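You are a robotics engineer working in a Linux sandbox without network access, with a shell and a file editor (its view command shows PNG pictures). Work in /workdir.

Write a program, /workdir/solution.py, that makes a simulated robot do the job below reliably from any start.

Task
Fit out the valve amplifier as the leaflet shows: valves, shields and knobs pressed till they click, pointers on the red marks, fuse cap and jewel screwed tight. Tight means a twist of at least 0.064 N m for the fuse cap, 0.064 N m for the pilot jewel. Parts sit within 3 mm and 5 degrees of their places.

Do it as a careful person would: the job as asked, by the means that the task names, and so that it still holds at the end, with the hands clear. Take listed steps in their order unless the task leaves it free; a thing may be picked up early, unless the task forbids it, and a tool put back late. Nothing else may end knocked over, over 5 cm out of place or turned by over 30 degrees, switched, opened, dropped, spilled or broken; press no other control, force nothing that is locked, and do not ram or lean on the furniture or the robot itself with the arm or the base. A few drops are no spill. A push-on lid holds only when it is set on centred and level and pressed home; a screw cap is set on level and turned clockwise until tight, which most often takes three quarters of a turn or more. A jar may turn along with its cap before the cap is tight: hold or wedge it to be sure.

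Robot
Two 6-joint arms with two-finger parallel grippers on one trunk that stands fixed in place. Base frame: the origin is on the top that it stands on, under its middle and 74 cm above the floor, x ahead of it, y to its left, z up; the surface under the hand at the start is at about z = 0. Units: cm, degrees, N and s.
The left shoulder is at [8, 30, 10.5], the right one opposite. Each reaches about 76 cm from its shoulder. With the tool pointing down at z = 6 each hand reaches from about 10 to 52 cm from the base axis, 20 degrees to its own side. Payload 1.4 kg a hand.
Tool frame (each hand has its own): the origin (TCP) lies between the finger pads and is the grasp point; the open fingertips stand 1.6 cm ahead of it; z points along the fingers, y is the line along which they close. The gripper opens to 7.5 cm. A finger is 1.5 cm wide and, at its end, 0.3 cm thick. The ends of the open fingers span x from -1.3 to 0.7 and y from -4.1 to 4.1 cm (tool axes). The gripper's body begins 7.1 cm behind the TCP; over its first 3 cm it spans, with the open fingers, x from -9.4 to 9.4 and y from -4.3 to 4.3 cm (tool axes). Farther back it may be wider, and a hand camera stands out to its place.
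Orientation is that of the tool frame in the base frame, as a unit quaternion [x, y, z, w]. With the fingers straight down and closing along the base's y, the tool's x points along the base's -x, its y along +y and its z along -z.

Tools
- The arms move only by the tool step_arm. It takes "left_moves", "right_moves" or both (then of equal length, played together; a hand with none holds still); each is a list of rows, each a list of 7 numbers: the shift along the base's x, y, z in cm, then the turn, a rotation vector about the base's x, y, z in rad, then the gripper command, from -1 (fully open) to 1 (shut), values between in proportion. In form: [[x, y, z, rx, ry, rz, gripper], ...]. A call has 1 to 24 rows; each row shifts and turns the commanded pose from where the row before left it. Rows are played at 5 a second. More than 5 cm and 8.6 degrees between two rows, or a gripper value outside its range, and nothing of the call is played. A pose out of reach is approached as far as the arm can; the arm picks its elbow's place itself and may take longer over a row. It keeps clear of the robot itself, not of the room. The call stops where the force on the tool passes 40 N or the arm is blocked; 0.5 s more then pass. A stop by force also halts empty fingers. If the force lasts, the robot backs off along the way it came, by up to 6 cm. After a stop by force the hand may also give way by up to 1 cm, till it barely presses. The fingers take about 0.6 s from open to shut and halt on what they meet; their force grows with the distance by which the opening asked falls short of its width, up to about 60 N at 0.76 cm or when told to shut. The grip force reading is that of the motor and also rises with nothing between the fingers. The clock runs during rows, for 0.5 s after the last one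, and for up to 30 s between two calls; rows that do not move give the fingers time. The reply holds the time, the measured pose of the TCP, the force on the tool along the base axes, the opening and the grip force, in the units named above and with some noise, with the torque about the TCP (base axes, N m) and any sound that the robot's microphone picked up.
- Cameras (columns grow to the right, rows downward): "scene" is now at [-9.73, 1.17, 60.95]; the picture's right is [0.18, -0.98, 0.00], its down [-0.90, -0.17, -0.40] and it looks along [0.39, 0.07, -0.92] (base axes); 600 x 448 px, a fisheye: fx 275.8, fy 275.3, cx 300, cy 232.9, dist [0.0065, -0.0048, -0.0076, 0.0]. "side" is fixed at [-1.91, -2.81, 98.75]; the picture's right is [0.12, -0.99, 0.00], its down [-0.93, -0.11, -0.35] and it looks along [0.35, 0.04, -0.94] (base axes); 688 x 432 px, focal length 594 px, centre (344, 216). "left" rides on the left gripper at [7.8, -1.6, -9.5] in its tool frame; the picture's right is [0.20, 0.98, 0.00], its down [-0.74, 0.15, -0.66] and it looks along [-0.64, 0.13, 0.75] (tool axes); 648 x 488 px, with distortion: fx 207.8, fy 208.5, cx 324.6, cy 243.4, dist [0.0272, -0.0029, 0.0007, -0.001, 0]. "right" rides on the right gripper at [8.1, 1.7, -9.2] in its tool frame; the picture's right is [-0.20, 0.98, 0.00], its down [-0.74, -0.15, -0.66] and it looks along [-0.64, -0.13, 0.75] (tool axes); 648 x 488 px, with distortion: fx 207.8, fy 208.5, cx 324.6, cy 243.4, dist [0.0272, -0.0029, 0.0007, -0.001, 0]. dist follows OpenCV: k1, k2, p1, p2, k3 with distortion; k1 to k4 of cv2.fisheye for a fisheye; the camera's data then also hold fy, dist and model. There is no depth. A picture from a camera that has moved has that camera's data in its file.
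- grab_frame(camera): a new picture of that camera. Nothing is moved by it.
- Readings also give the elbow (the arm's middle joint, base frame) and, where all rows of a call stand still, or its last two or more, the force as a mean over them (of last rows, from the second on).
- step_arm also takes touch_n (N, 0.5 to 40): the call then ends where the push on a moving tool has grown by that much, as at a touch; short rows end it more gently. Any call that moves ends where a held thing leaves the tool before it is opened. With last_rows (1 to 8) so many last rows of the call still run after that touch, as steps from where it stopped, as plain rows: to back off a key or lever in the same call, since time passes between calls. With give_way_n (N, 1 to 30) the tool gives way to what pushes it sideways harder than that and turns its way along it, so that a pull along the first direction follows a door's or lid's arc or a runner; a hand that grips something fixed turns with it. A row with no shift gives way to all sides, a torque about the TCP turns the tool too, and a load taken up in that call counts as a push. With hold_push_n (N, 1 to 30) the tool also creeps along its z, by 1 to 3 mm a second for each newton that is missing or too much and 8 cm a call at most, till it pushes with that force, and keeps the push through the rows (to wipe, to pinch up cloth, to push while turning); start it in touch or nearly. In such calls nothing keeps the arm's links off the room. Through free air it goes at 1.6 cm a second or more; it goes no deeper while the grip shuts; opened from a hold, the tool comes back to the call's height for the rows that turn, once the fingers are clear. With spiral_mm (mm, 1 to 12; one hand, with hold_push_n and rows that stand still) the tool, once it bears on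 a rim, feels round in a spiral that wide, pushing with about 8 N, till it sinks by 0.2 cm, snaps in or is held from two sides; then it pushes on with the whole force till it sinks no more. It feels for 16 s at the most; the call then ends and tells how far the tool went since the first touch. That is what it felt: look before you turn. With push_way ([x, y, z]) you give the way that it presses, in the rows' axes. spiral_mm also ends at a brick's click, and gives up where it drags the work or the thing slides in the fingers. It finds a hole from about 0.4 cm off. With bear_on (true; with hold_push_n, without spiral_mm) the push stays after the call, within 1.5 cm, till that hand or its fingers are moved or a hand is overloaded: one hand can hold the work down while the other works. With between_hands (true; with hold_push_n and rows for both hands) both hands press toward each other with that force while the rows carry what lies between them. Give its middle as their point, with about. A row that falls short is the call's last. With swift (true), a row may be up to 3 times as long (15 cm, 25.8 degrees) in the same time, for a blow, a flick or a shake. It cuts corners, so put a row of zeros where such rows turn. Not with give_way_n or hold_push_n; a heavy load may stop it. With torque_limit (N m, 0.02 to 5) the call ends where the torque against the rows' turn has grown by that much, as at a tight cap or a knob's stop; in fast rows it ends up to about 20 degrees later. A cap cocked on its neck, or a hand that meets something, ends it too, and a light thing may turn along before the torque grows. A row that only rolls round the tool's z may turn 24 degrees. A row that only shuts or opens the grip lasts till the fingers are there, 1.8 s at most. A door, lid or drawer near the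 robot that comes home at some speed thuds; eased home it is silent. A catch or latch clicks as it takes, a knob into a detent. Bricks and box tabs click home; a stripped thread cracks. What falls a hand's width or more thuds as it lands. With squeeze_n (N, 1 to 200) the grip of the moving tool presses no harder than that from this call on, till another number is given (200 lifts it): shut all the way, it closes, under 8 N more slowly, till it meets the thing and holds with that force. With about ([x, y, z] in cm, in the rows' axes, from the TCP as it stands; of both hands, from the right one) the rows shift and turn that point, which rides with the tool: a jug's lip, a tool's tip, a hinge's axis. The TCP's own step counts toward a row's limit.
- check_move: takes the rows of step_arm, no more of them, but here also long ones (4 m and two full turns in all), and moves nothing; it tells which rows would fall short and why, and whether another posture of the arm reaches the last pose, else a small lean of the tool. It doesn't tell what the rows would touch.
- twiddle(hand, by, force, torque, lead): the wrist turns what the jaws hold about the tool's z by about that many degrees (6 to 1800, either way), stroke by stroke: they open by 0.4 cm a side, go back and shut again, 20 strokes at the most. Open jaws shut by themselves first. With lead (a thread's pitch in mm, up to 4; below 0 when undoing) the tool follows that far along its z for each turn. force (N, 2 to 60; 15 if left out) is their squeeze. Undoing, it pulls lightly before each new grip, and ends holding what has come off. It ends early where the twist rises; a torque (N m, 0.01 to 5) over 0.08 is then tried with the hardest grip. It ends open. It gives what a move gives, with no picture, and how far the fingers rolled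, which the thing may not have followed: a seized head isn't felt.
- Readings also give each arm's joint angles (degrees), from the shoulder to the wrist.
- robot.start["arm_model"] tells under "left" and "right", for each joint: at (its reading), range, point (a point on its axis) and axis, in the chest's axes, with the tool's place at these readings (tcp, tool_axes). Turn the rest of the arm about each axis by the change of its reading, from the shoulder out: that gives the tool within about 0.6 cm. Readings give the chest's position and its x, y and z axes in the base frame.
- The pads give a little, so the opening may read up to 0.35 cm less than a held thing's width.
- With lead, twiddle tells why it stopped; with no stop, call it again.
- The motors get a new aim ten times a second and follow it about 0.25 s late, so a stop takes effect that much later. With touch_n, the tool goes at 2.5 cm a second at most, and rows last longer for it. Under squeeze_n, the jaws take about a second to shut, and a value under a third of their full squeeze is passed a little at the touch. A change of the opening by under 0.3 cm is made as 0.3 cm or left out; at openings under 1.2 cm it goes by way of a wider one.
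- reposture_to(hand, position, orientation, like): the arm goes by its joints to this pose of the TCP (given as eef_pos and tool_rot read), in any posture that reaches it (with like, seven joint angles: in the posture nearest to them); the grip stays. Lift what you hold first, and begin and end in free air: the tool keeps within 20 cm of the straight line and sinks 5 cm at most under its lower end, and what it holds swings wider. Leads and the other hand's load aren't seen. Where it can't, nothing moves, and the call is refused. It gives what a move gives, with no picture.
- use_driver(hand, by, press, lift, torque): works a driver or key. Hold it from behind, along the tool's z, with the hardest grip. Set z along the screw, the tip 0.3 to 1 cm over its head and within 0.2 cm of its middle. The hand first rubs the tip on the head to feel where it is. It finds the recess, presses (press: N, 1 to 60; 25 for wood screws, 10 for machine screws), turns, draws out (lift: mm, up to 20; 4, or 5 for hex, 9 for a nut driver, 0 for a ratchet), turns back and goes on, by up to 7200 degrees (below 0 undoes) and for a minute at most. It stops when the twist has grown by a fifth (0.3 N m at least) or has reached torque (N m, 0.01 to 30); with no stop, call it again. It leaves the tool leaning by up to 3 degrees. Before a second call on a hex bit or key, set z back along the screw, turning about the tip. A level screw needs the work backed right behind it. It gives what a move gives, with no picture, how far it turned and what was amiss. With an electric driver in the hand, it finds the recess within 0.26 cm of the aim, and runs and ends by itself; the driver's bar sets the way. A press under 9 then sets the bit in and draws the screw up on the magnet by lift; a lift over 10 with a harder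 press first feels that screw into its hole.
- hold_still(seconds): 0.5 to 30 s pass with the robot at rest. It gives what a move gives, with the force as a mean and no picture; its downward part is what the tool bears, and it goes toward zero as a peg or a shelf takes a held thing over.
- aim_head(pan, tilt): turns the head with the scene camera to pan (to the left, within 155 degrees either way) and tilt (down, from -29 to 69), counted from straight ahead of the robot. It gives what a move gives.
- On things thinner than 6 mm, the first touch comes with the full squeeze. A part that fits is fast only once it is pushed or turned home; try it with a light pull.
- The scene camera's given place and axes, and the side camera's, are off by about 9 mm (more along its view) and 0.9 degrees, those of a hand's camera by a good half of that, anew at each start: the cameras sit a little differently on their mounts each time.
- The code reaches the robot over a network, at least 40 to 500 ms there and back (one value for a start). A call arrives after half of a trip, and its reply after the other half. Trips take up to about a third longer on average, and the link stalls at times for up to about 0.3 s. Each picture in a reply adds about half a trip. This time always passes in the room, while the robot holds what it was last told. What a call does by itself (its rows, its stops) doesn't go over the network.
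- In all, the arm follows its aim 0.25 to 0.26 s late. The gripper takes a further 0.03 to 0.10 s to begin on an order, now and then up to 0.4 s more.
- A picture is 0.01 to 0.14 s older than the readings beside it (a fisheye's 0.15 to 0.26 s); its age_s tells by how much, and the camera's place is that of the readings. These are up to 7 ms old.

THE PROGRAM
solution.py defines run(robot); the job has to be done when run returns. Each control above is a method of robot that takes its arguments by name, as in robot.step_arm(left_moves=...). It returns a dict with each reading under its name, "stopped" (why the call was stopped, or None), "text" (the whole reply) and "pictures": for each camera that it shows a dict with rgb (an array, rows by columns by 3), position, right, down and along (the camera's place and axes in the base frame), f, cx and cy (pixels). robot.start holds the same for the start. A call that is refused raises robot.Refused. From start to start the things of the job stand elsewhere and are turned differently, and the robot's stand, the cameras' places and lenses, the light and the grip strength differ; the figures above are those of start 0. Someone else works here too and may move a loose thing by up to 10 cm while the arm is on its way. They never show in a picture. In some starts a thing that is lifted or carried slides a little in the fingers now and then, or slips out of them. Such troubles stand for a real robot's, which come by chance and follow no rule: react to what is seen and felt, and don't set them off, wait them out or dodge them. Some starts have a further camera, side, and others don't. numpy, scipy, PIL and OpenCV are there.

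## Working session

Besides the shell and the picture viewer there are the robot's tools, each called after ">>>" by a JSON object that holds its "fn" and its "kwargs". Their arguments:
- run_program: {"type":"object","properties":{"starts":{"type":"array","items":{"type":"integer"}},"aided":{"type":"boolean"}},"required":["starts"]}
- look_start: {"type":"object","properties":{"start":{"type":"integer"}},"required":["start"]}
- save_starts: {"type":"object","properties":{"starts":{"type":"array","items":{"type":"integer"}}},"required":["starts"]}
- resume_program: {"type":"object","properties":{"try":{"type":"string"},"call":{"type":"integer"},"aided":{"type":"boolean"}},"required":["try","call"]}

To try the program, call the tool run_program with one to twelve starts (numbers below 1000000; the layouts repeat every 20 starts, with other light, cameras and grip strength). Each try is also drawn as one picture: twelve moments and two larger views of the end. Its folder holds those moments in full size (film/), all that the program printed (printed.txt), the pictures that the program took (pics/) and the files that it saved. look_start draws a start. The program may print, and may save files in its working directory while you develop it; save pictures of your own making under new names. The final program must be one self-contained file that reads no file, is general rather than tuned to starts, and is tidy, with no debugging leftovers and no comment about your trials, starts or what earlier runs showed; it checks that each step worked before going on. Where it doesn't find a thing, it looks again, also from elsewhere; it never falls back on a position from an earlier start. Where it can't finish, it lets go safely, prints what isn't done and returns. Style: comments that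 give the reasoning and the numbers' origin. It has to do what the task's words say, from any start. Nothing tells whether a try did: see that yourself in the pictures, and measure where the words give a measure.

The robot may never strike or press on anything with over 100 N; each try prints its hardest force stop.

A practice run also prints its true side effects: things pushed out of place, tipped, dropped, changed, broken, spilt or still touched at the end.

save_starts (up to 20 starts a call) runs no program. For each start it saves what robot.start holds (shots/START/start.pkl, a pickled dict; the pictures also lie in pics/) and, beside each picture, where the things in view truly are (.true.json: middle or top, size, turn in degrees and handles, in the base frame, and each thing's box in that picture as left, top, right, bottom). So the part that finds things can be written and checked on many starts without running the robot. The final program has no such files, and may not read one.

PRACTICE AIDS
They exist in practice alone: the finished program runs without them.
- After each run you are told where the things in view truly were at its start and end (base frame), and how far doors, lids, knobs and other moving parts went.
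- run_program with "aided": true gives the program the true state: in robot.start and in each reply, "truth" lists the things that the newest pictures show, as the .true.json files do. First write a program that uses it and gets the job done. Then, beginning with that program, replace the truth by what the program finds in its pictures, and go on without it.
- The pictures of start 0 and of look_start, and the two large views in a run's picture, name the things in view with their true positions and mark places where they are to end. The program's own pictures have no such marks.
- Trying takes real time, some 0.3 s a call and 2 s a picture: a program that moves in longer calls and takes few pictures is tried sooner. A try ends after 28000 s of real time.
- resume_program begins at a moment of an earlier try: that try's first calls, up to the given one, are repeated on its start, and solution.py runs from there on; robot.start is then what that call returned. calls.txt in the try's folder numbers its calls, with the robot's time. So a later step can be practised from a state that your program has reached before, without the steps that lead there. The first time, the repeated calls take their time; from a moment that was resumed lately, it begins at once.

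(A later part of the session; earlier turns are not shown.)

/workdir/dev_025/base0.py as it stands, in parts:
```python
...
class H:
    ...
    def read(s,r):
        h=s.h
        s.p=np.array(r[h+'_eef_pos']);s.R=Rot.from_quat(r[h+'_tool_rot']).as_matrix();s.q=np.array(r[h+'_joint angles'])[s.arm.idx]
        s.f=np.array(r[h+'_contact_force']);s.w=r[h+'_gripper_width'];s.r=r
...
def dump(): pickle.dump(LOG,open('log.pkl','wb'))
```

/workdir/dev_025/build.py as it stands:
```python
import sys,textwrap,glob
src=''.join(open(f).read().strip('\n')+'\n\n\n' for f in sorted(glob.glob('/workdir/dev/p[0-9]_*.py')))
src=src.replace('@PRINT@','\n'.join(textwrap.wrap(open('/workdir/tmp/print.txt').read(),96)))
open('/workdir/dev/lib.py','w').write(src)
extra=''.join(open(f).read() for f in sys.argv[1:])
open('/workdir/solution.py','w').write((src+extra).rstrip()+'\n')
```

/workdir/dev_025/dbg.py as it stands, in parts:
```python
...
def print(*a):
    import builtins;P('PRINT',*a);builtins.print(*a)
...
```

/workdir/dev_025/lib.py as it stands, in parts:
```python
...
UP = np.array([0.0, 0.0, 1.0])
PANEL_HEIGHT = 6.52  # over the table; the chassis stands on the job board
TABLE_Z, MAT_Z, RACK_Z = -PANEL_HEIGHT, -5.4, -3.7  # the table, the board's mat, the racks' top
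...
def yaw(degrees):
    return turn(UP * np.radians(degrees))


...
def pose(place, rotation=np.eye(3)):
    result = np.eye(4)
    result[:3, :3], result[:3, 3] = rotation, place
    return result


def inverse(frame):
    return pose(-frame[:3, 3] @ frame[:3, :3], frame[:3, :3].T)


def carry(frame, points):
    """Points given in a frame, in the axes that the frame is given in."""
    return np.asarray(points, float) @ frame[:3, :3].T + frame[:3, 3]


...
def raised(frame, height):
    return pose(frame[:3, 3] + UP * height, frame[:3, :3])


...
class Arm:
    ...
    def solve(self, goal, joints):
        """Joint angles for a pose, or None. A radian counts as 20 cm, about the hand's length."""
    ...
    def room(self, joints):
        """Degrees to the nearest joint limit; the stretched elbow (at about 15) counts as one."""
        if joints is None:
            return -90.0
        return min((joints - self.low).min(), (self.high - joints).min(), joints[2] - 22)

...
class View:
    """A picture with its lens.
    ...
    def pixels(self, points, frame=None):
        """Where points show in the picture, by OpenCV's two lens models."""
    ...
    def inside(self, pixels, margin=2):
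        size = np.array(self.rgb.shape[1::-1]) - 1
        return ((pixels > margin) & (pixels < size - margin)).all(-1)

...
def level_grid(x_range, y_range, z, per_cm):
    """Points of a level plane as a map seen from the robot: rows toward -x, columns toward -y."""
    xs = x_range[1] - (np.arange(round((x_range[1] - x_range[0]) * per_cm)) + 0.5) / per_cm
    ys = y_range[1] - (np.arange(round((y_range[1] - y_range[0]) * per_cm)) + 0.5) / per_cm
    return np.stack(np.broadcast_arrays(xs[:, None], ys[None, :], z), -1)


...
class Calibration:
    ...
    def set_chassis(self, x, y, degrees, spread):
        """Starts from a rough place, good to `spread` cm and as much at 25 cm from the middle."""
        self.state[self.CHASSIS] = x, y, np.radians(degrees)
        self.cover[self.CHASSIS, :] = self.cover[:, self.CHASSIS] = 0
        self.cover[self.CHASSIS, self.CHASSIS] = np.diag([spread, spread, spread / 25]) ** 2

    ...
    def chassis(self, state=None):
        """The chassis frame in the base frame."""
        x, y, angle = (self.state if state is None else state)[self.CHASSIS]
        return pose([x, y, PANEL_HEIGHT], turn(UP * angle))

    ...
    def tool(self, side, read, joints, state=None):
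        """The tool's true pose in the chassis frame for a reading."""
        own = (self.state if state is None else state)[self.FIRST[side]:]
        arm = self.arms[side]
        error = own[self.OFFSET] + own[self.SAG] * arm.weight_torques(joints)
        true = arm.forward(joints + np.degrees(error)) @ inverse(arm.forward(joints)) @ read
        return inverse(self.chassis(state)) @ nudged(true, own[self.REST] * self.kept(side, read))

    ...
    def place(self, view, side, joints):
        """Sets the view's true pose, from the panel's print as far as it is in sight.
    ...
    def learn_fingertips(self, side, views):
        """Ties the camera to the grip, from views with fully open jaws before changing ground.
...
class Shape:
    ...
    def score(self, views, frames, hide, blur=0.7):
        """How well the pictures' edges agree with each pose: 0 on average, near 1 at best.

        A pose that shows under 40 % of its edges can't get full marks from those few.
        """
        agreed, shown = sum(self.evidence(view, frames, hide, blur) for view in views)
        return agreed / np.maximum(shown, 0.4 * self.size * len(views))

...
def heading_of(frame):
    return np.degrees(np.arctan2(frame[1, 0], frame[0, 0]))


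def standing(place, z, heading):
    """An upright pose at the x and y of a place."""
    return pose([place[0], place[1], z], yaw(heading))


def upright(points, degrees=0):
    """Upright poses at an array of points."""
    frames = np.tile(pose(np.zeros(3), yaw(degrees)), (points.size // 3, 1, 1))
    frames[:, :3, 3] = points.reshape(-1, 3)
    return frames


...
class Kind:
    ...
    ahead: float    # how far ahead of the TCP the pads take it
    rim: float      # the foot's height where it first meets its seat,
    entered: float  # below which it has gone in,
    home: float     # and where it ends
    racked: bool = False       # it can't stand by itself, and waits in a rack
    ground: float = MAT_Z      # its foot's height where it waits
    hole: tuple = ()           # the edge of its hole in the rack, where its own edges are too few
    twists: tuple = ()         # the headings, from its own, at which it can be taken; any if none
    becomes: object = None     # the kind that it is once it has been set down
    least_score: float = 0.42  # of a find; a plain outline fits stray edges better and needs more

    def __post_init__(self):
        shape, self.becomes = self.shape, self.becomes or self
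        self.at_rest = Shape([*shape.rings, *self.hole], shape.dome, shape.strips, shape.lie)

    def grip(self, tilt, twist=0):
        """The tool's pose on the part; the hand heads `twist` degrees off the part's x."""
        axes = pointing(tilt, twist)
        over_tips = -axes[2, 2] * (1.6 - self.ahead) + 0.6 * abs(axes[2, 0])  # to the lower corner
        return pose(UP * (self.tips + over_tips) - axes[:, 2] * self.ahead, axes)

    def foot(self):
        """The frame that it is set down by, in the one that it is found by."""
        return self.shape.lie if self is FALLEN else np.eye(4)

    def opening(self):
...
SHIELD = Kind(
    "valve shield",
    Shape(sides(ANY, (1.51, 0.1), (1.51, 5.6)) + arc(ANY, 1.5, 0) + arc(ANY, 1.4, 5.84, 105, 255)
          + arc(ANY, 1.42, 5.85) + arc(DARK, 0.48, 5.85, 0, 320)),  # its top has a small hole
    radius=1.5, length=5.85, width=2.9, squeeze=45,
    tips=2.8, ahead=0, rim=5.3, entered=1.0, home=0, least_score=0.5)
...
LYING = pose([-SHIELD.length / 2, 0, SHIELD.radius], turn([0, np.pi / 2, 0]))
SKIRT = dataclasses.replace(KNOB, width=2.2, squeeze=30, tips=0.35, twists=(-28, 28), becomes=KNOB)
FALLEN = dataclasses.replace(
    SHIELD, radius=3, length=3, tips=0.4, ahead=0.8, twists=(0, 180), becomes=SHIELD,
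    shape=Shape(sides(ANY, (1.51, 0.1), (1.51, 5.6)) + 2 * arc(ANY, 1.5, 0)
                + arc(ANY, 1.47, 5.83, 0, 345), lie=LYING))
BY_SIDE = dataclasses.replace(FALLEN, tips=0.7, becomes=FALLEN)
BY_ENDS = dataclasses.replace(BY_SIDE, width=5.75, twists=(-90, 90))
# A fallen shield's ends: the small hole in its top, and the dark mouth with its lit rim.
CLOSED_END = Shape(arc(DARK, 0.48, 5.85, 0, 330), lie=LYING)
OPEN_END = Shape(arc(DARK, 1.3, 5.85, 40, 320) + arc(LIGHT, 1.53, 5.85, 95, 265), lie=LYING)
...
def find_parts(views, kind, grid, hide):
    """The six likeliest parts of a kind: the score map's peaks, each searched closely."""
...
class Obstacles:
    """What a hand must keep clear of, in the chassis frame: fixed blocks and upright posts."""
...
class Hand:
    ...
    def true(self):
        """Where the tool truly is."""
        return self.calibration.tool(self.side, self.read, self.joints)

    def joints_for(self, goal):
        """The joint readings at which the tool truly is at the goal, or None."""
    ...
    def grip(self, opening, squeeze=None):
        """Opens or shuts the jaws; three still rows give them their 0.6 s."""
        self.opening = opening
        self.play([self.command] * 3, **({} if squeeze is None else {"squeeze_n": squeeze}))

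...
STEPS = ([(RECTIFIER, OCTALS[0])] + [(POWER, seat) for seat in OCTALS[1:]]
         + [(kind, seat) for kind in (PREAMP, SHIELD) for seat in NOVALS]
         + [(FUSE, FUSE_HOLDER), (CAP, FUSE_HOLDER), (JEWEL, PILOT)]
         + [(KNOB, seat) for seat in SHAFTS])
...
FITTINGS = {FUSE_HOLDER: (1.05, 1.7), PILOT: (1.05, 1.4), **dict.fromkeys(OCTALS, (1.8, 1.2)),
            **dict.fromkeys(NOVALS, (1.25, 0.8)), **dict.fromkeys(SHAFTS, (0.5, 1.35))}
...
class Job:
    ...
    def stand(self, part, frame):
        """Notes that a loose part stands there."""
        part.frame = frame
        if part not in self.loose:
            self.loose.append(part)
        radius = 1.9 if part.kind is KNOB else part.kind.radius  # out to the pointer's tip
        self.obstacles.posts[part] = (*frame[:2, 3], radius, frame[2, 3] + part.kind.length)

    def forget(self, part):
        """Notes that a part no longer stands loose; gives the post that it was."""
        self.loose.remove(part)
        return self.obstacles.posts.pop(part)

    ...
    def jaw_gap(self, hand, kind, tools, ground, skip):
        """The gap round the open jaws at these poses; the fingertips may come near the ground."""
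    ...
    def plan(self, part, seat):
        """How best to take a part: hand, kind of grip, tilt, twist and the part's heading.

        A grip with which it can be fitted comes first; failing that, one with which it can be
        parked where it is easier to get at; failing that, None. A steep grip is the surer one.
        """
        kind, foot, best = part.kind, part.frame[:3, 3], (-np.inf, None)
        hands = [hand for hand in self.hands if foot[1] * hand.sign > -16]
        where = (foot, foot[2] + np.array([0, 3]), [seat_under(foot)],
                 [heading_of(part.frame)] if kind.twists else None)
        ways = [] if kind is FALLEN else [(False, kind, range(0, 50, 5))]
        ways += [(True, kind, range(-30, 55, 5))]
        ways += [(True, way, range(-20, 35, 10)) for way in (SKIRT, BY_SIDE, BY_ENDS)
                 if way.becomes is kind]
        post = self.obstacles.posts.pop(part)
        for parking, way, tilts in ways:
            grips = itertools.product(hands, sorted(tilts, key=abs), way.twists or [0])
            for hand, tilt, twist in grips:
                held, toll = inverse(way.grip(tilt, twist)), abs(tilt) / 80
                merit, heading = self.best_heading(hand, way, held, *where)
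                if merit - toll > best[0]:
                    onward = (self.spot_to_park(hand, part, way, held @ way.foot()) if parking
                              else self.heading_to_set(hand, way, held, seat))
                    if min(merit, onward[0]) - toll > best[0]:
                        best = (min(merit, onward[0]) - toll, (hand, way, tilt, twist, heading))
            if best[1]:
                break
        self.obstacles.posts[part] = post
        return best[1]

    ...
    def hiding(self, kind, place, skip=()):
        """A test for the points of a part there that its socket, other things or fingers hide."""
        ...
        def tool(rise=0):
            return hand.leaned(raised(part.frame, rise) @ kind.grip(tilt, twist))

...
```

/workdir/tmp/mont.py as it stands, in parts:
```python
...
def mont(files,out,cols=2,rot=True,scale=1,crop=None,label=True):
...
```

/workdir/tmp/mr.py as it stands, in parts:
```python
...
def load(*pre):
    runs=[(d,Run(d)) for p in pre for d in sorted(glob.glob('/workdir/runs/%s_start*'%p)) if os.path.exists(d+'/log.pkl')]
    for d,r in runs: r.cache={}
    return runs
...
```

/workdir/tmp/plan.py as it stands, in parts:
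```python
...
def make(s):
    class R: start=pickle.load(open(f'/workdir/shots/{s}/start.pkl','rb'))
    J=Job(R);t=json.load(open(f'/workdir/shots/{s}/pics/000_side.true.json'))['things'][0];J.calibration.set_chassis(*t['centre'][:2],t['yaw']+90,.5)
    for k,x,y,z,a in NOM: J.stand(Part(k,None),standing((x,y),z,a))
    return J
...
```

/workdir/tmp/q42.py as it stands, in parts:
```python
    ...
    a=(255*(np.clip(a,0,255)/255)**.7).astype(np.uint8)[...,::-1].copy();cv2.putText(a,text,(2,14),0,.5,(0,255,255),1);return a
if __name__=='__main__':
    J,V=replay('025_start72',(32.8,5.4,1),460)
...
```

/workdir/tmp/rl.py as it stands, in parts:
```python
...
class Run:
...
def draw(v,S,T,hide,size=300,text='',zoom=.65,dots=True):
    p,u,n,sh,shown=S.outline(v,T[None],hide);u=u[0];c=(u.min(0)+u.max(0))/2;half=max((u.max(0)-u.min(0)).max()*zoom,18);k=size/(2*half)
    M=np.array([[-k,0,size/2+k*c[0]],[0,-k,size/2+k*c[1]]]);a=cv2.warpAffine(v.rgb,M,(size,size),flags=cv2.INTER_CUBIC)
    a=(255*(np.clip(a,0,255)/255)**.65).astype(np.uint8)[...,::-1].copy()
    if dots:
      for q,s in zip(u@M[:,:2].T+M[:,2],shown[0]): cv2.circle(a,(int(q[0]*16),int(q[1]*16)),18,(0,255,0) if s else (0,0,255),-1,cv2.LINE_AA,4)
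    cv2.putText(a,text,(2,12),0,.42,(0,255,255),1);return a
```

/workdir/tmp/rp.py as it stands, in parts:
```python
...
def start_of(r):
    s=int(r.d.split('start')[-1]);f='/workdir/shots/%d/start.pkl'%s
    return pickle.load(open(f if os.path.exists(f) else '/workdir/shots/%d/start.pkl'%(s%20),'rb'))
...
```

```bash
cd /workdir && cat > tmp/u1.py <<'E'
# place the views of an unaided run by replaying the calibration; saves frames
from rl import *
def replay(d,s,upto):
    start=pickle.load(open('/workdir/shots/%d/start.pkl'%s,'rb'))
    class R: pass
    R.start=start;J=Job(R);c=J.calibration
    tr=json.load(open('/workdir/shots/%d/pics/000_scene.true.json'%s));t=(tr if isinstance(tr,list) else tr['things'])[0]
    c.set_chassis(*t['centre'][:2],t['yaw']+90,1.0)
    q={h.side:h.joints for h in J.hands};cal={'left':[],'right':[]};out={}
    for f in sorted(glob.glob(d+'/pics/*.json'),key=lambda f:int(os.path.basename(f).split('_')[0])):
        n,sd=os.path.basename(f)[:-5].split('_');n=int(n)
        if n==0 or sd not in q: continue
        if n>upto: break
        v=View(dict(json.load(open(f)),rgb=cv2.imread(f[:-5]+'.png')[...,::-1]));read=v.given@inverse(c.seats[sd])
        j=c.arms[sd].solve(read,q[sd])
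        if j is None or c.arms[sd].room(j)<-2: j=c.arms[sd].solve(read,c.arms[sd].at)
        q[sd]=j;c.place(v,sd,j)
        if len(cal[sd])<5:
            cal[sd].append(v)
            if len(cal[sd])==5: c.learn_fingertips(sd,cal[sd])
        out[n]=dict(file=f,frame=v.frame,marks=v.marks,side=sd,tool=c.tool(sd,read,j),joints=j)
    return out,c
if __name__=='__main__':
    out,c=replay('/workdir/runs/028_start101',101,470);pickle.dump((out,c.state),open('/workdir/tmp/u101.pkl','wb'))
    print(c.chassis()[:2,3],heading_of(c.chassis()))
    for n,o in out.items():
        if n>355 and o['side']=='right' or 175<n<197: print(n,o['marks'],o['tool'][:3,3])
E
cd tmp && time python3 u1.py
```

```text
[32.06  2.43] 3.522259777161418
177 5 [  1.68 -23.49   6.74]
178 17 [ 4.4  -5.8  13.62]
180 0 [  8.96 -23.53   4.16]
186 0 [ -1.96 -18.91   8.02]
188 11 [ -3.01 -27.13   8.11]
190 15 [ -0.31 -33.9    8.13]
193 0 [  9.1  -23.49   4.1 ]
196 0 [  8.7  -23.27   2.17]
361 31 [-0.52 -0.04  7.99]
363 0 [ -2.3  -19.09   7.62]
365 9 [ -2.88 -27.05   7.94]
367 11 [ -0.22 -34.03   7.99]
369 0 [  4.91 -25.03   8.79]
371 0 [ -4.67 -36.14   8.9 ]
374 0 [ -2.04 -18.85   8.16]
376 8 [ -2.84 -26.97   7.79]
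378 10 [  0.06 -34.08   7.62]
380 0 [ -2.02 -18.86   7.81]
382 8 [ -2.87 -26.99   7.8 ]
384 10 [ -0.02 -34.18   7.89]
386 0 [  4.95 -24.88   8.69]
388 0 [ -4.6  -36.19   8.8 ]
391 0 [ -1.85 -18.97   8.14]
393 8 [ -2.81 -26.95   7.85]
395 10 [  0.14 -34.04   8.08]
397 0 [ -1.92 -18.89   7.89]
399 9 [ -2.9  -27.09   7.88]
401 10 [  0.1  -34.04   7.85]
403 0 [  4.97 -24.93   8.8 ]
405 0 [ -4.68 -36.09   8.81]
408 0 [ -1.95 -18.92   8.18]
410 7 [ -2.78 -27.16   7.82]
412 10 [  0.07 -34.15   7.91]
414 0 [ -1.94 -18.87   7.89]
416 7 [ -2.75 -27.14   7.79]
418 10 [  0.1  -34.06   8.05]
420 0 [  4.99 -25.08   8.79]
422 0 [ -4.39 -36.23   8.78]
435 0 [ -1.95 -18.89   8.12]
438 8 [ -2.8  -26.99   7.82]
440 10 [  0.17 -34.15   8.14]
442 0 [  4.92 -25.13   8.81]
444 0 [ -4.55 -36.21   8.78]
457 0 [ -2.   -18.92   7.88]
459 7 [ -2.81 -27.03   7.85]
461 10 [  0.13 -34.13   7.86]
464 0 [  5.01 -24.98   8.76]
466 0 [ -4.62 -36.22   8.81]
468 0 [ -1.9  -18.93   8.07]
470 8 [ -2.81 -27.03   7.85]
real	0m16.509s
user	0m16.125s
sys	0m1.094s
```

```bash
cd /workdir/tmp && cat > u2.py <<'E'
from rl import *
out,state=pickle.load(open('/workdir/tmp/u101.pkl','rb'))
def view(n):
    o=out[n];f=o['file'];v=View(dict(json.load(open(f)),rgb=cv2.imread(f[:-5]+'.png')[...,::-1]));v.frame=o['frame'];v.marks=o['marks'];v.fingers=[(o['tool'],7.5)];v.n=n;return v
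TRUE=carry(inverse(pose([32.6,1.5,PANEL_HEIGHT],yaw(1.4))),[43.5,-16.1,2.6])
if __name__=='__main__':
    print('true',TRUE)
    job=Job.__new__(Job);job.obstacles=Obstacles();job.obstacles.posts={seat:(*seat,*size) for seat,size in FITTINGS.items()}
    for ns in ([363,365,367,369,371],[380,382,384,386,388]):
        vs=[view(n) for n in ns]
        for kind in (SHIELD,FALLEN):
          for z in (MAT_Z,TABLE_Z):
            grid=level_grid((-17,17),(-45,-17),z,4);hide=job.hiding(kind,grid[0,0],list(job.obstacles.posts))
            print(ns[0],kind is FALLEN,z,' | '.join('%.2f %s %d'%(p.score,p.frame[:2,3].round(1),heading_of(p.frame)) for p in find_parts(vs,kind,grid,hide)),flush=True)
    ims=[]
    for v in vs:
        fr=np.vstack([upright(level_grid((TRUE[0]-1,TRUE[0]+1),(TRUE[1]-1,TRUE[1]+1),MAT_Z,10),a) for a in range(-40,41,4)])
        sc=FALLEN.at_rest.score([v],fr,hide);T=fr[sc.argmax()];print(v.n,T[:3,3],heading_of(T),sc.max())
        ims.append(draw(v,FALLEN.at_rest,T,hide,360,str(v.n),1.3))
    mont(ims,'/workdir/tmp/u2.png',cols=5,rot=False)
E
time python3 u2.py
```

```text
true [ 10.47 -17.86  -3.92]
363 False -5.4 0.29 [  8.6 -17.6] 0 | 0.35 [ 17.3 -44.3] 0 | 0.27 [ 17.2 -41. ] 0 | 0.19 [ -5.3 -27.2] 0 | 0.20 [ 12.4 -19.6] 0 | 0.23 [  9.6 -17.2] 0
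363 False -6.52 0.30 [  9.7 -17.2] 0 | 0.21 [ 12.2 -19.7] 0 | 0.21 [ 11.  -17.7] 0 | 0.20 [ -5.4 -34.2] 0 | 0.21 [ 10.9 -19.9] 0 | 0.18 [ -5.2 -21.9] 0
363 True -5.4 0.59 [ 10.2 -18. ] 24 | 0.43 [  9.1 -24.2] -87 | 0.37 [ 10.7 -19.6] 0 | 0.39 [  9.1 -32.6] 92 | 0.38 [  9.1 -34. ] -87 | 0.29 [ -7.8 -28.1] 3
363 True -6.52 0.54 [ 11.5 -17.5] 24 | 0.44 [ 10.5 -32.9] 92 | 0.40 [ 10.4 -24.2] -87 | 0.37 [ -7.8 -27.9] 3 | 0.29 [ -7.7 -34. ] 171 | 0.34 [ 10.5 -34.2] 88
380 False -5.4 0.38 [ 17.2 -44.3] 0 | 0.30 [  8.5 -17.6] 0 | 0.29 [ 17.2 -39.7] 0 | 0.21 [  9.5 -22.8] 0 | 0.20 [ -5.4 -27.3] 0 | 0.19 [  9.6 -19.6] 0
380 False -6.52 0.30 [  9.6 -17.2] 0 | 0.20 [ 11.9 -19.8] 0 | 0.19 [ -5.2 -27.6] 0 | 0.20 [ -5.4 -34.2] 0 | 0.21 [ 11.1 -17.6] 0 | 0.21 [ 15.2 -18.9] 0
380 True -5.4 0.60 [ 10.2 -18. ] 24 | 0.44 [  9.2 -24.1] 92 | 0.39 [  9.1 -32.7] 92 | 0.37 [ 10.6 -19.5] 3 | 0.39 [  9.2 -33.8] -87 | 0.30 [ -7.9 -28.7] 12
380 True -6.52 0.56 [ 11.5 -17.4] 24 | 0.44 [ 10.5 -32.8] 92 | 0.40 [ 10.4 -24.2] -87 | 0.35 [ -7.7 -28. ] 3 | 0.35 [ 10.4 -34.4] -92 | 0.33 [ 12.2 -18.3] 40
380 [ 10.22 -17.41  -5.4 ] 32.0 0.5455029288259278
382 [ 10.22 -17.91  -5.4 ] 24.000000000000004 0.5334949305600988
384 [ 10.82 -18.81  -5.4 ] 4.0 0.511722220956442
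386 [ 10.22 -17.91  -5.4 ] 24.000000000000004 0.7051886187606127
388 [ 10.02 -18.11  -5.4 ] 24.000000000000004 0.7207136803821904
real	4m2.151s
user	3m58.095s
sys	0m6.550s
```

View /workdir/tmp/u2.png

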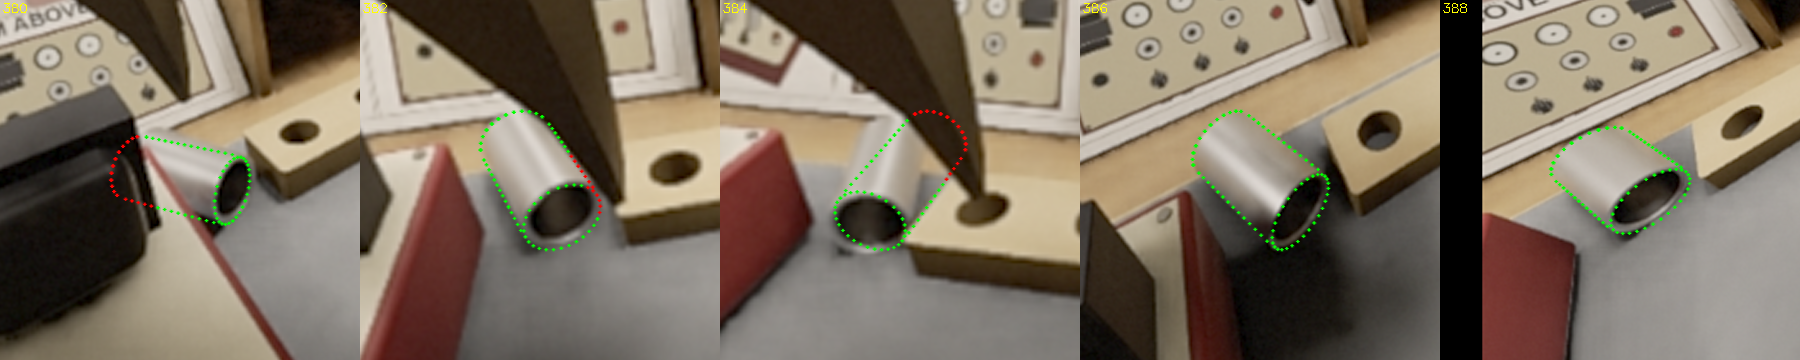

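```bash
cd /workdir/tmp; cat plan.py; sed -n 1,135p ../dev/p1_core.py
```

```text
import sys,pickle,json,time;sys.path.insert(0,'/workdir/dev')
from lib import *
np.set_printoptions(precision=1,suppress=True,linewidth=200)
NOM=[(RECTIFIER,2,24.5,-4.82,0),(POWER,8.5,24.5,-4.82,0),(POWER,8.5,31,-4.82,0)]+[(PREAMP,9,-23.5-5*k,-5.4,0) for k in range(3)]+[(SHIELD,1.5,-21.5-6.2*k,-5.4,0) for k in range(3)]+[(FUSE,2,31,-5.4,0),(CAP,-5.7,30,-5.4,0),(JEWEL,-5.7,23.5,-5.4,0)]+[(KNOB,-5.8,y,-5.4,a) for y,a in((-21.3,35),(-27.4,-50),(-33.6,15))]
def make(s):
    class R: start=pickle.load(open(f'/workdir/shots/{s}/start.pkl','rb'))
    J=Job(R);t=json.load(open(f'/workdir/shots/{s}/pics/000_side.true.json'))['things'][0];J.calibration.set_chassis(*t['centre'][:2],t['yaw']+90,.5)
    for k,x,y,z,a in NOM: J.stand(Part(k,None),standing((x,y),z,a))
    return J
if __name__=='__main__':
  for s in map(int,sys.argv[1:]):
    J=make(s);o=[]
    for (kind,seat),p in zip(STEPS,list(J.loose)):
        pl=J.plan(p,seat)
        if pl:
            h,k,t,tw,hd=pl;post=J.obstacles.posts.pop(p);m=J.heading_to_set(h,kind,inverse(k.grip(t,tw)),seat);J.obstacles.posts[p]=post
            o.append('%s%d%s'%(h.side[0],t,'S' if k is SKIRT else 'P' if m[1] is None else '?' if m[0]<.6 else ''))
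        else: o.append('NONE')
        if kind.racked: J.obstacles.posts[tuple(p.frame[:2,3])]=(*p.frame[:2,3],3,RACK_Z)
        J.spots+=[p.frame[:3,3]]*(not kind.racked);J.stand(p,standing(seat,kind.home,0));J.obstacles.posts[seat]=J.forget(p)
        if kind in SCREWED:
            try: o[-1]+='/%d'%J.screwing_arc(J.hands[seat[1]<0],kind,seat)[0]
            except Failed: o[-1]+='/NONE'
    print(s,J.calibration.chassis()[:2,3],*o,flush=True)
"""Fits out the valve amplifier in the leaflet's order.

The head camera finds the chassis, and the hand cameras find the loose parts by their edges. The
arms' readings are millimetres and degrees off, while some seats leave under a millimetre of play.
So each picture from a hand is placed by the print on the panel, which also teaches a model of the
arms' errors. One hand brings a part over its seat, the other watches from the side, and the part
is lowered once both cameras see it centred. Push fits are pressed till their click is heard; the
fuse cap and the jewel are turned till the torque rises.

The sizes of the amplifier, its parts and the fingers are taken from the cameras' pictures of them.
Where the amplifier and the parts stand is found by looking.

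Lengths are in cm and poses are 4 x 4 matrices. Unless said otherwise they are in the chassis frame:
its origin is the middle of the panel, x is toward the transformers, y to the left and z up.
"""

import base64
import contextlib
import dataclasses
import functools
import itertools
import re
import zlib

import cv2
import numpy as np
from scipy.spatial.transform import Rotation

# ---------------------------------------------------------------------------------------------
# Poses, arms and cameras
# ---------------------------------------------------------------------------------------------

UP = np.array([0.0, 0.0, 1.0])
PANEL_HEIGHT = 6.52  # over the table; the chassis stands on the job board
TABLE_Z, MAT_Z, RACK_Z = -PANEL_HEIGHT, -5.4, -3.7  # the table, the board's mat, the racks' top


class Failed(Exception):
    """A step didn't work; the text tells what is amiss."""


def unit(v):
    return v / (np.linalg.norm(v, axis=-1, keepdims=True) + 1e-12)


def turn(vector):
    """The rotation matrix for a rotation vector."""
    return cv2.Rodrigues(np.asarray(vector, float))[0]


def yaw(degrees):
    return turn(UP * np.radians(degrees))


def wrap(degrees):
    return (degrees + 180) % 360 - 180


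def pose(place, rotation=np.eye(3)):
    result = np.eye(4)
    result[:3, :3], result[:3, 3] = rotation, place
    return result


def inverse(frame):
    return pose(-frame[:3, 3] @ frame[:3, :3], frame[:3, :3].T)


def carry(frame, points):
    """Points given in a frame, in the axes that the frame is given in."""
    return np.asarray(points, float) @ frame[:3, :3].T + frame[:3, 3]


def nudged(frame, step):
    """The frame shifted by step[:3] and turned about its own origin by step[3:], in outer axes."""
    return pose(frame[:3, 3] + step[:3], turn(step[3:]) @ frame[:3, :3])


def step_between(first, second):
    """The step by which the first frame is nudged onto the second."""
    rotation = Rotation.from_matrix(second[:3, :3] @ first[:3, :3].T)
    return np.r_[second[:3, 3] - first[:3, 3], rotation.as_rotvec()]


def raised(frame, height):
    return pose(frame[:3, 3] + UP * height, frame[:3, :3])


def pointing(tilt, heading):
    """Tool axes with the fingers `tilt` degrees off straight down, toward `heading`, jaws level."""
    return yaw(heading) @ turn([0, -np.radians(tilt), 0]) @ np.diag([-1.0, 1.0, -1.0])


def read_pose(reply, side):
    """The tool's pose in the base frame, as the motors tell it."""
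    return pose(reply[side + "_eef_pos"], Rotation.from_quat(reply[side + "_tool_rot"]).as_matrix())


class Arm:
    """Kinematics from robot.start["arm_model"], in degrees and in the base frame."""

    JOINTS = [0, 1, 3, 4, 5, 6]  # the third of the seven readings never moves

    def __init__(self, start, side):
        model, chest = start["arm_model"][side], np.array(start["chest position"])
        self.at = np.array(model["at"])[self.JOINTS]
        self.low, self.high = np.array(model["range"])[self.JOINTS].T
        self.points = np.array(model["point"])[self.JOINTS] + chest
        self.axes = unit(np.array(model["axis"])[self.JOINTS])
        axes = Rotation.from_matrix(np.array(model["tool_axes"]).T).as_matrix()
        self.tool = pose(np.array(model["tcp"]) + chest, axes)
        self.foot = self.points[0]

    def chain(self, joints):
        """The tool's pose, and a point on each joint's axis with its direction."""
        frame, points, axes = np.eye(4), [], []
        for point, axis, angle in zip(self.points, self.axes, np.radians(joints - self.at)):
            points.append(frame[:3, :3] @ point + frame[:3, 3])
            axes.append(frame[:3, :3] @ axis)
            rotation = turn(axis * angle)
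            frame = frame @ pose(point - rotation @ point, rotation)
        return frame @ self.tool, np.array(points), np.array(axes)

    def forward(self, joints):
        return self.chain(joints)[0]

    def jacobian(self, joints, at):
        """Shift (cm) of the point `at` and turn (rad), for one radian of each joint."""
        _, points, axes = self.chain(joints)
        return np.vstack([np.cross(axes, at - points).T, axes.T])

    def solve(self, goal, joints):
        """Joint angles for a pose, or None. A radian counts as 20 cm, about the hand's length."""
        weight = np.array([1, 1, 1, 20, 20, 20.0])
        joints = np.array(joints, float)
```

```bash
cd /workdir/tmp && cat > u3.py <<'E'
from u2 import *
def box(x0,x1,y0,y1,z0,z1):
    c=[(x0,y0),(x1,y0),(x1,y1),(x0,y1),(x0,y0)];L=[]
    for a,b in itertools.pairwise(c): L+=[((*a,z0),(*b,z0)),((*a,z1),(*b,z1)),((*a,z0),(*a,z1))]
    return L
L=[(box(7.2,10.8,-36,-21,MAT_Z,RACK_Z),(0,255,0)),(box(-8.5,8.5,-16,16,MAT_Z,0),(0,255,255)),(box(2.2,8.4,-14.9,-9.1,0,5.2),(255,255,0)),(box(-9,12,-37,37,TABLE_Z,MAT_Z),(255,0,255)),
   ([((16,-22,TABLE_Z),(16,22,TABLE_Z)),((16,-22,TABLE_Z),(16+10,-22,TABLE_Z+28))],(0,0,255))]
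ims=[]
for n in (386,388,106,157):
    v=view(n);a=cv2.resize(np.uint8(v.rgb)[...,::-1],None,fx=2,fy=2,interpolation=cv2.INTER_CUBIC)
    for ls,col in L:
        for p,q in ls:
            P=np.linspace(p,q,60);P=P[((P-v.frame[:3,3])@v.frame[:3,2])>2];u=v.pixels(P)*2+.5
            for w in u[v.inside(u/2)]: cv2.circle(a,tuple(map(int,w)),1,col,-1)
    ims.append(a[::-1,::-1][250:,150:1100].copy())
mont(ims,'u3.png',rot=False)
E
python3 u3.py
```

```text
(no output)
```

View /workdir/tmp/u3.png

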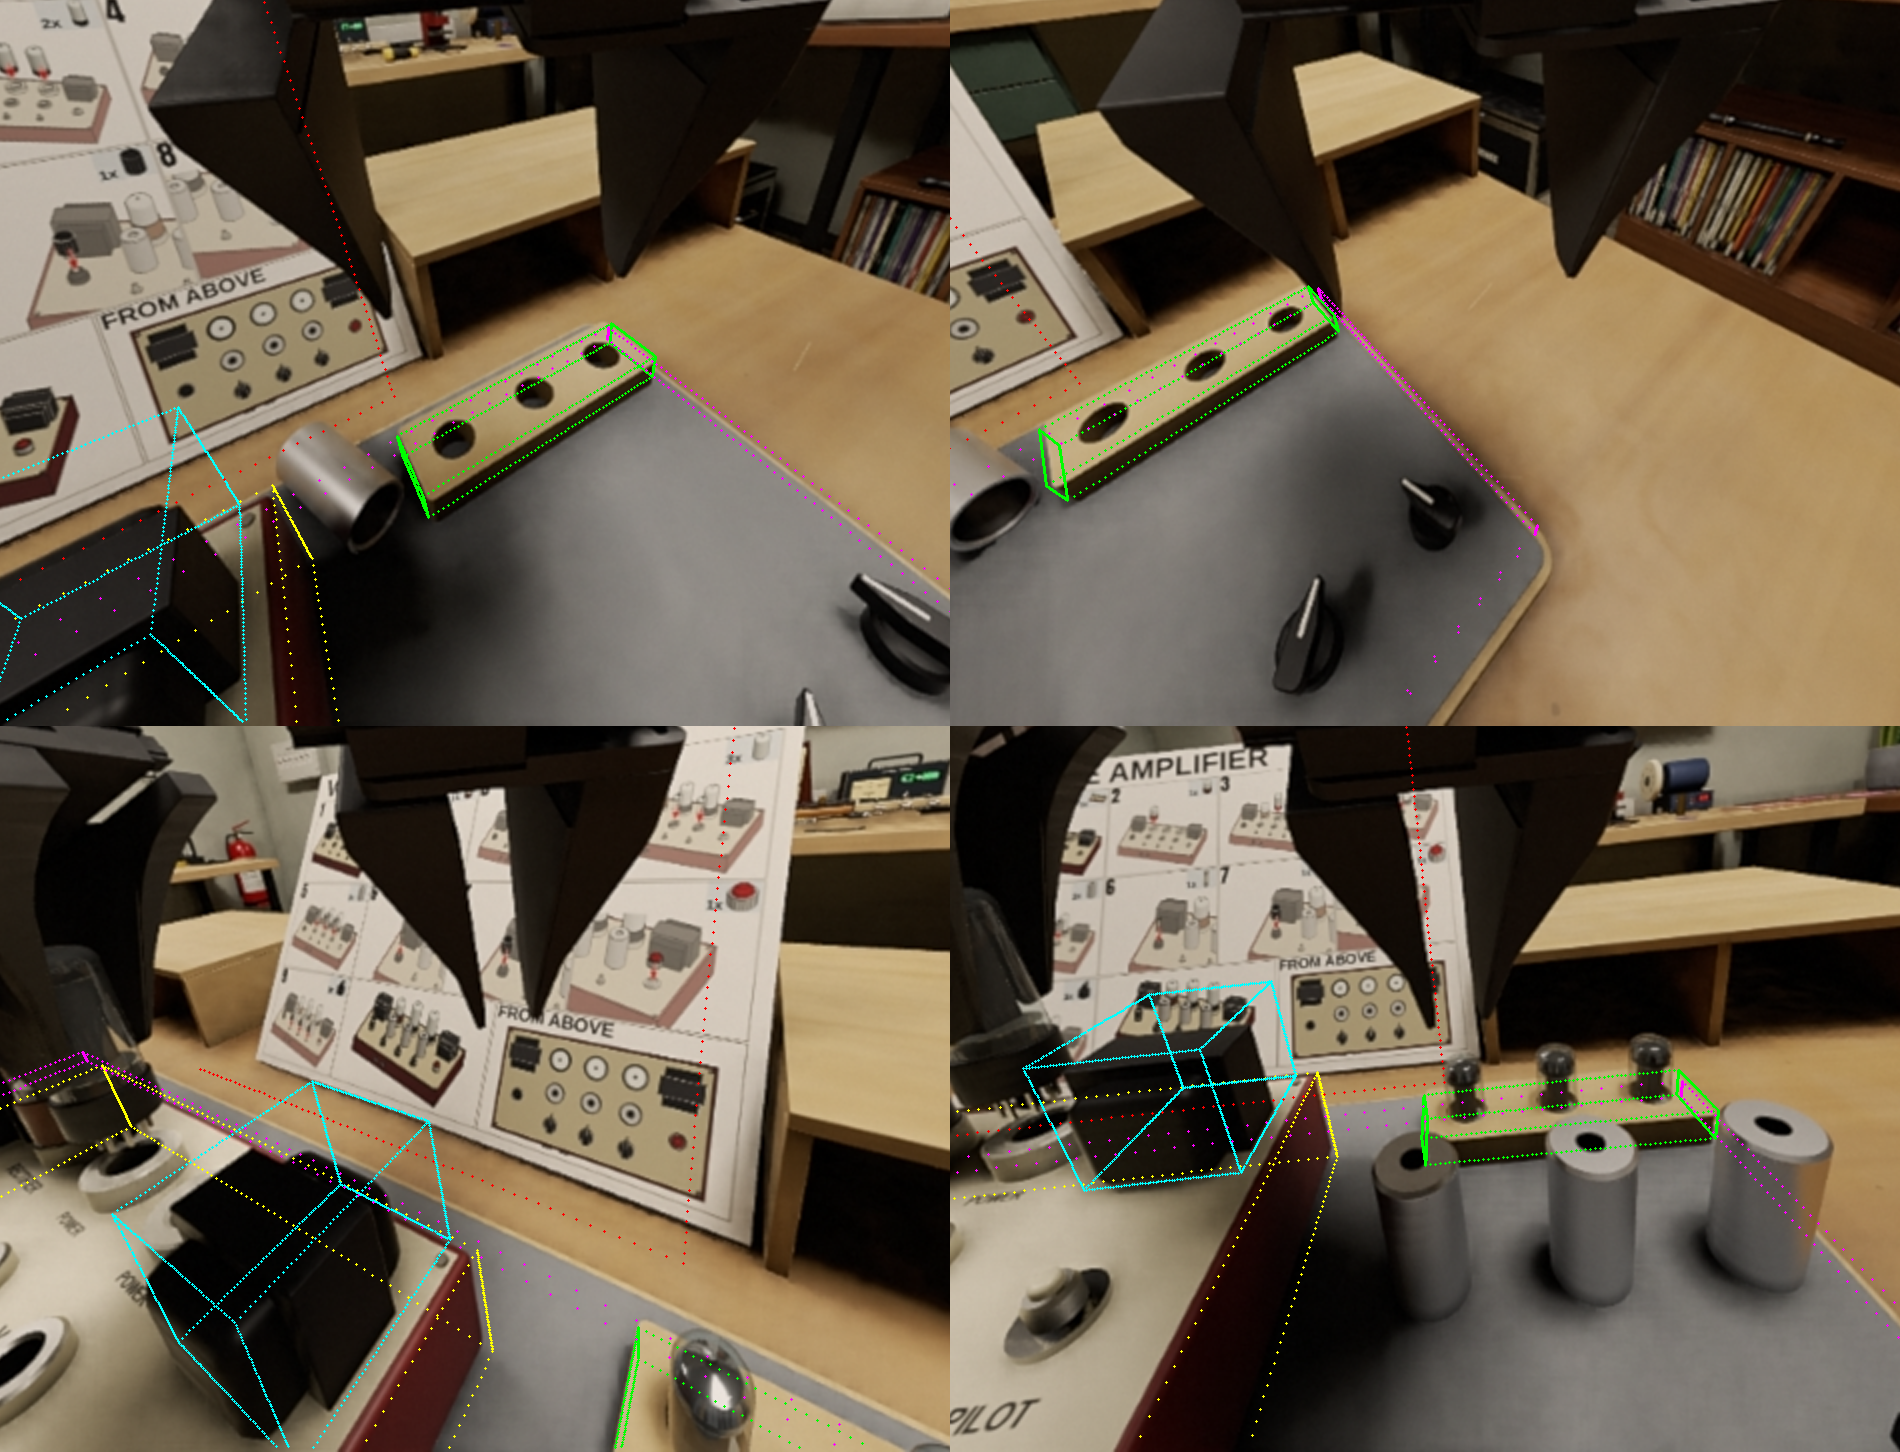

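```bash
cd /workdir && python3 - <<'E'
import re
p='dev/p3_parts.py';s=open(p).read()
s=s.replace('''    becomes: object = None     # the kind that it is once it has been set down
''','''    roll: float = 0            # degrees by which the hand leans sideways round a lying part
    becomes: object = None     # the kind that it is once it has been set down
''')
s=s.replace('''        return pose(UP * (self.tips + over_tips) - axes[:, 2] * self.ahead, axes)

    def foot(self):
        """The frame that it is set down by, in the one that it is found by."""
        return self.shape.lie if self is FALLEN else np.eye(4)
''','''        return self.rolled() @ pose(UP * (self.tips + over_tips) - axes[:, 2] * self.ahead, axes)

    def rolled(self):
        """A lying shield's frame, turned about its axis; being round, it is just as well there."""
        return LYING @ pose(np.zeros(3), yaw(self.roll)) @ inverse(LYING)

    def foot(self):
        """The frame that it is set down by, in the one that it is found by."""
        return LYING if self is FALLEN else self.rolled()
''')
s=s.replace('''BY_ENDS = dataclasses.replace(BY_SIDE, width=5.75, twists=(-90, 90))
''','''BY_ENDS = dataclasses.replace(BY_SIDE, width=5.75, twists=(-90, 90))
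LEANING = [dataclasses.replace(BY_SIDE, tips=0.9, roll=roll) for roll in (-18, 18)]
''')
open(p,'w').write(s)
p='dev/p5_job.py';s=open(p).read()
s=s.replace("for way in (SKIRT, BY_SIDE, BY_ENDS)\n","for way in (SKIRT, BY_SIDE, BY_ENDS, *LEANING)\n")
open(p,'w').write(s)
E
cat > dev/mklib.sh <<'E'
#!/bin/sh
# rebuilds dev/lib.py and leaves solution.py as it was
cd /workdir && cp solution.py /tmp/keep.py && python3 dev/build.py && cp /tmp/keep.py solution.py
E
chmod +x dev/mklib.sh; dev/mklib.sh; md5sum solution.py
cat > tmp/u4.py <<'E'
from plan import *
def scene(s,q,a,idx=8):
    J=make(s);parts=list(J.loose)
    for i in range(idx):
        (kind,seat),p=STEPS[i],parts[i]
        if kind.racked: J.obstacles.posts[tuple(p.frame[:2,3])]=(*p.frame[:2,3],3,RACK_Z)
        J.spots+=[p.frame[:3,3]]*(not kind.racked);J.stand(p,standing(seat,kind.home,0));J.obstacles.posts[seat]=J.forget(p)
    p=parts[idx];p.kind=FALLEN;J.stand(p,standing(q,MAT_Z,a));return J,p,STEPS[idx][1]
if __name__=='__main__':
    J,p,seat=scene(101,(10.2,-18),24);h=J.hands[1];J.obstacles.posts.pop(p)
    for way in [FALLEN,BY_SIDE,BY_ENDS]+[dataclasses.replace(BY_SIDE,tips=.9,roll=r) for r in (-25,-18,-10,10,18)]:
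        for tw in way.twists:
            o=[]
            for t in range(-20,45,10):
                tools=[raised(p.frame,z)@way.grip(t,tw) for z in (0,3)]
                o.append('%5.1f/%3.0f'%(J.jaw_gap(h,way,tools,MAT_Z,[None]),max(-99,min(h.arm.room(h.joints_for(x)) for x in tools))))
            print('%4.1f %4d %4d'%(way.width,way.roll,tw),*o)
    J.stand(p,p.frame);pl=J.plan(p,seat);print(pl and (pl[0].side,pl[1].roll,pl[2:]))
E
cd tmp; time python3 u4.py
```

```text
ec8d6f42f6549df984c78179a6d41b3d  solution.py
 2.9    0    0  -6.5/-90  -5.7/ -4  -4.4/ 14  -3.2/ 29  -1.9/ 44  -0.3/ 58  -0.3/ 48
 2.9    0  180  -0.3/-56  -1.1/-56  -2.6/-57  -4.0/-57  -5.0/-58  -7.2/-58  -9.1/-90
 2.9    0    0  -6.5/-90  -5.7/ -5  -4.3/ 13  -3.2/ 28  -1.9/ 43  -0.3/ 58  -0.3/ 49
 2.9    0  180  -0.2/-56  -1.1/-56  -2.6/-57  -4.0/-57  -5.0/-58  -6.9/-58  -9.1/-90
 5.8    0  -90  -3.9/ 14  -3.5/ 17  -3.0/ 19  -2.4/ 19  -1.6/ 19  -2.5/ 18  -2.6/ 15
 5.8    0   90  -2.1/ 20  -2.3/ 20  -1.9/ 19  -1.9/ 17  -2.5/ 15  -2.9/ 11  -3.2/  5
 2.9  -25    0  -5.5/-90  -4.3/ -6  -3.1/ 13  -2.4/ 29  -2.4/ 45  -2.6/ 59  -2.8/ 47
 2.9  -25  180  -2.5/-59  -2.6/-65  -2.4/-69  -3.1/-74  -5.0/-77  -6.4/-80  -8.2/-90
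 2.9  -18    0  -5.8/-90  -4.6/ -5  -3.4/ 13  -2.1/ 29  -1.9/ 44  -2.1/ 60  -2.0/ 47
 2.9  -18  180  -1.9/-58  -2.1/-62  -2.1/-66  -2.9/-69  -4.7/-71  -6.6/-74  -8.4/-90
 2.9  -10    0  -6.1/-90  -5.0/ -5  -3.8/ 13  -2.6/ 29  -1.3/ 44  -1.2/ 59  -1.1/ 48
 2.9  -10  180  -1.0/-57  -1.5/-60  -2.0/-62  -3.4/-64  -4.6/-65  -6.8/-67  -8.8/-90
 2.9   10    0  -6.8/-90  -6.1/ -8  -4.7/ 11  -3.7/ 26  -2.5/ 41  -1.1/ 56  -0.0/ 50
 2.9   10  180  -0.2/-54  -1.8/-53  -3.3/-52  -4.5/-51  -5.5/-50  -7.4/-50  -9.3/-90
 2.9   18    0  -7.0/-90  -6.4/-11  -5.5/  8  -4.1/ 24  -3.0/ 40  -1.6/ 55  -0.0/ 51
 2.9   18  180  -0.7/-53  -2.3/-50  -3.7/-47  -4.9/-45  -5.8/-44  -8.0/-43  -9.4/-90
None
real	0m1.614s
user	0m1.761s
sys	0m0.048s
```

```bash
cd /workdir/tmp && cat > u5.py <<'E'
from rl import *
ims=[]
for s in (87,88,91,105,109):
    r=Run('027_start%d'%s)
    # right-hand views that look toward the leaflet's right foot
    c=[(np.linalg.norm(l['frame'][:3,3]-[1,-22,14]),n) for n,l in r.v.items() if l['side']=='right' and l['marks']>4 and l['frame'][0,2]>.7 and n in r.file]
    v=r.view(min(c)[1]);a=cv2.resize(np.uint8(v.rgb)[...,::-1],None,fx=2,fy=2,interpolation=cv2.INTER_CUBIC)
    for x,col in ((16,(0,0,255)),(18,(0,255,0)),(20,(255,0,0))):
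        for p,q in [((x,-40,TABLE_Z),(x,0,TABLE_Z))]:
            P=np.linspace(p,q,81);u=v.pixels(P)*2+.5
            for w in u[v.inside(u/2)]: cv2.circle(a,tuple(map(int,w)),1,col,-1)
    a=a[::-1,::-1][400:800,330:1130].copy();cv2.putText(a,str(s),(5,20),0,.7,(0,255,255),2);ims.append(a)
mont(ims,'u5.png',rot=False)
E
python3 u5.py; python3 -c "
import json
for s in (0,5,9):
  t=json.load(open('/workdir/shots/%d/pics/000_side.true.json'%s));print([ (x['name'],x.get('centre'),x.get('size')) for x in t['things'] if 'valve' not in x['name'] and 'knob' not in x['name']], [k for k in t if k!='things'])"
```

```text
[('amplifier chassis', [33.3, 2.1, 6.4], [32.0, 17.0, 10.6]), ('mains fuse', [35.8, 33.1, 2.7], [0.6, 0.6, 3.2]), ('fuse cap', [28.1, 32.2, 2.5], [2.1, 2.1, 2.7]), ('pilot jewel', [28.0, 25.7, 2.1], [2.1, 2.1, 1.9])] ['time_s']
[('amplifier chassis', [27.5, -2.6, 6.4], [32.0, 17.0, 10.6]), ('mains fuse', [30.2, 28.3, 2.7], [0.6, 0.6, 3.2]), ('fuse cap', [22.5, 27.5, 2.5], [2.1, 2.1, 2.7]), ('pilot jewel', [22.3, 21.0, 2.1], [2.1, 2.1, 1.9])] ['time_s']
[('amplifier chassis', [32.5, 7.0, 6.4], [32.0, 17.0, 10.6]), ('mains fuse', [34.5, 38.0, 2.7], [0.6, 0.6, 3.2]), ('fuse cap', [26.8, 37.0, 2.5], [2.1, 2.1, 2.7]), ('pilot jewel', [26.8, 30.5, 2.1], [2.1, 2.1, 1.9])] ['time_s']
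```

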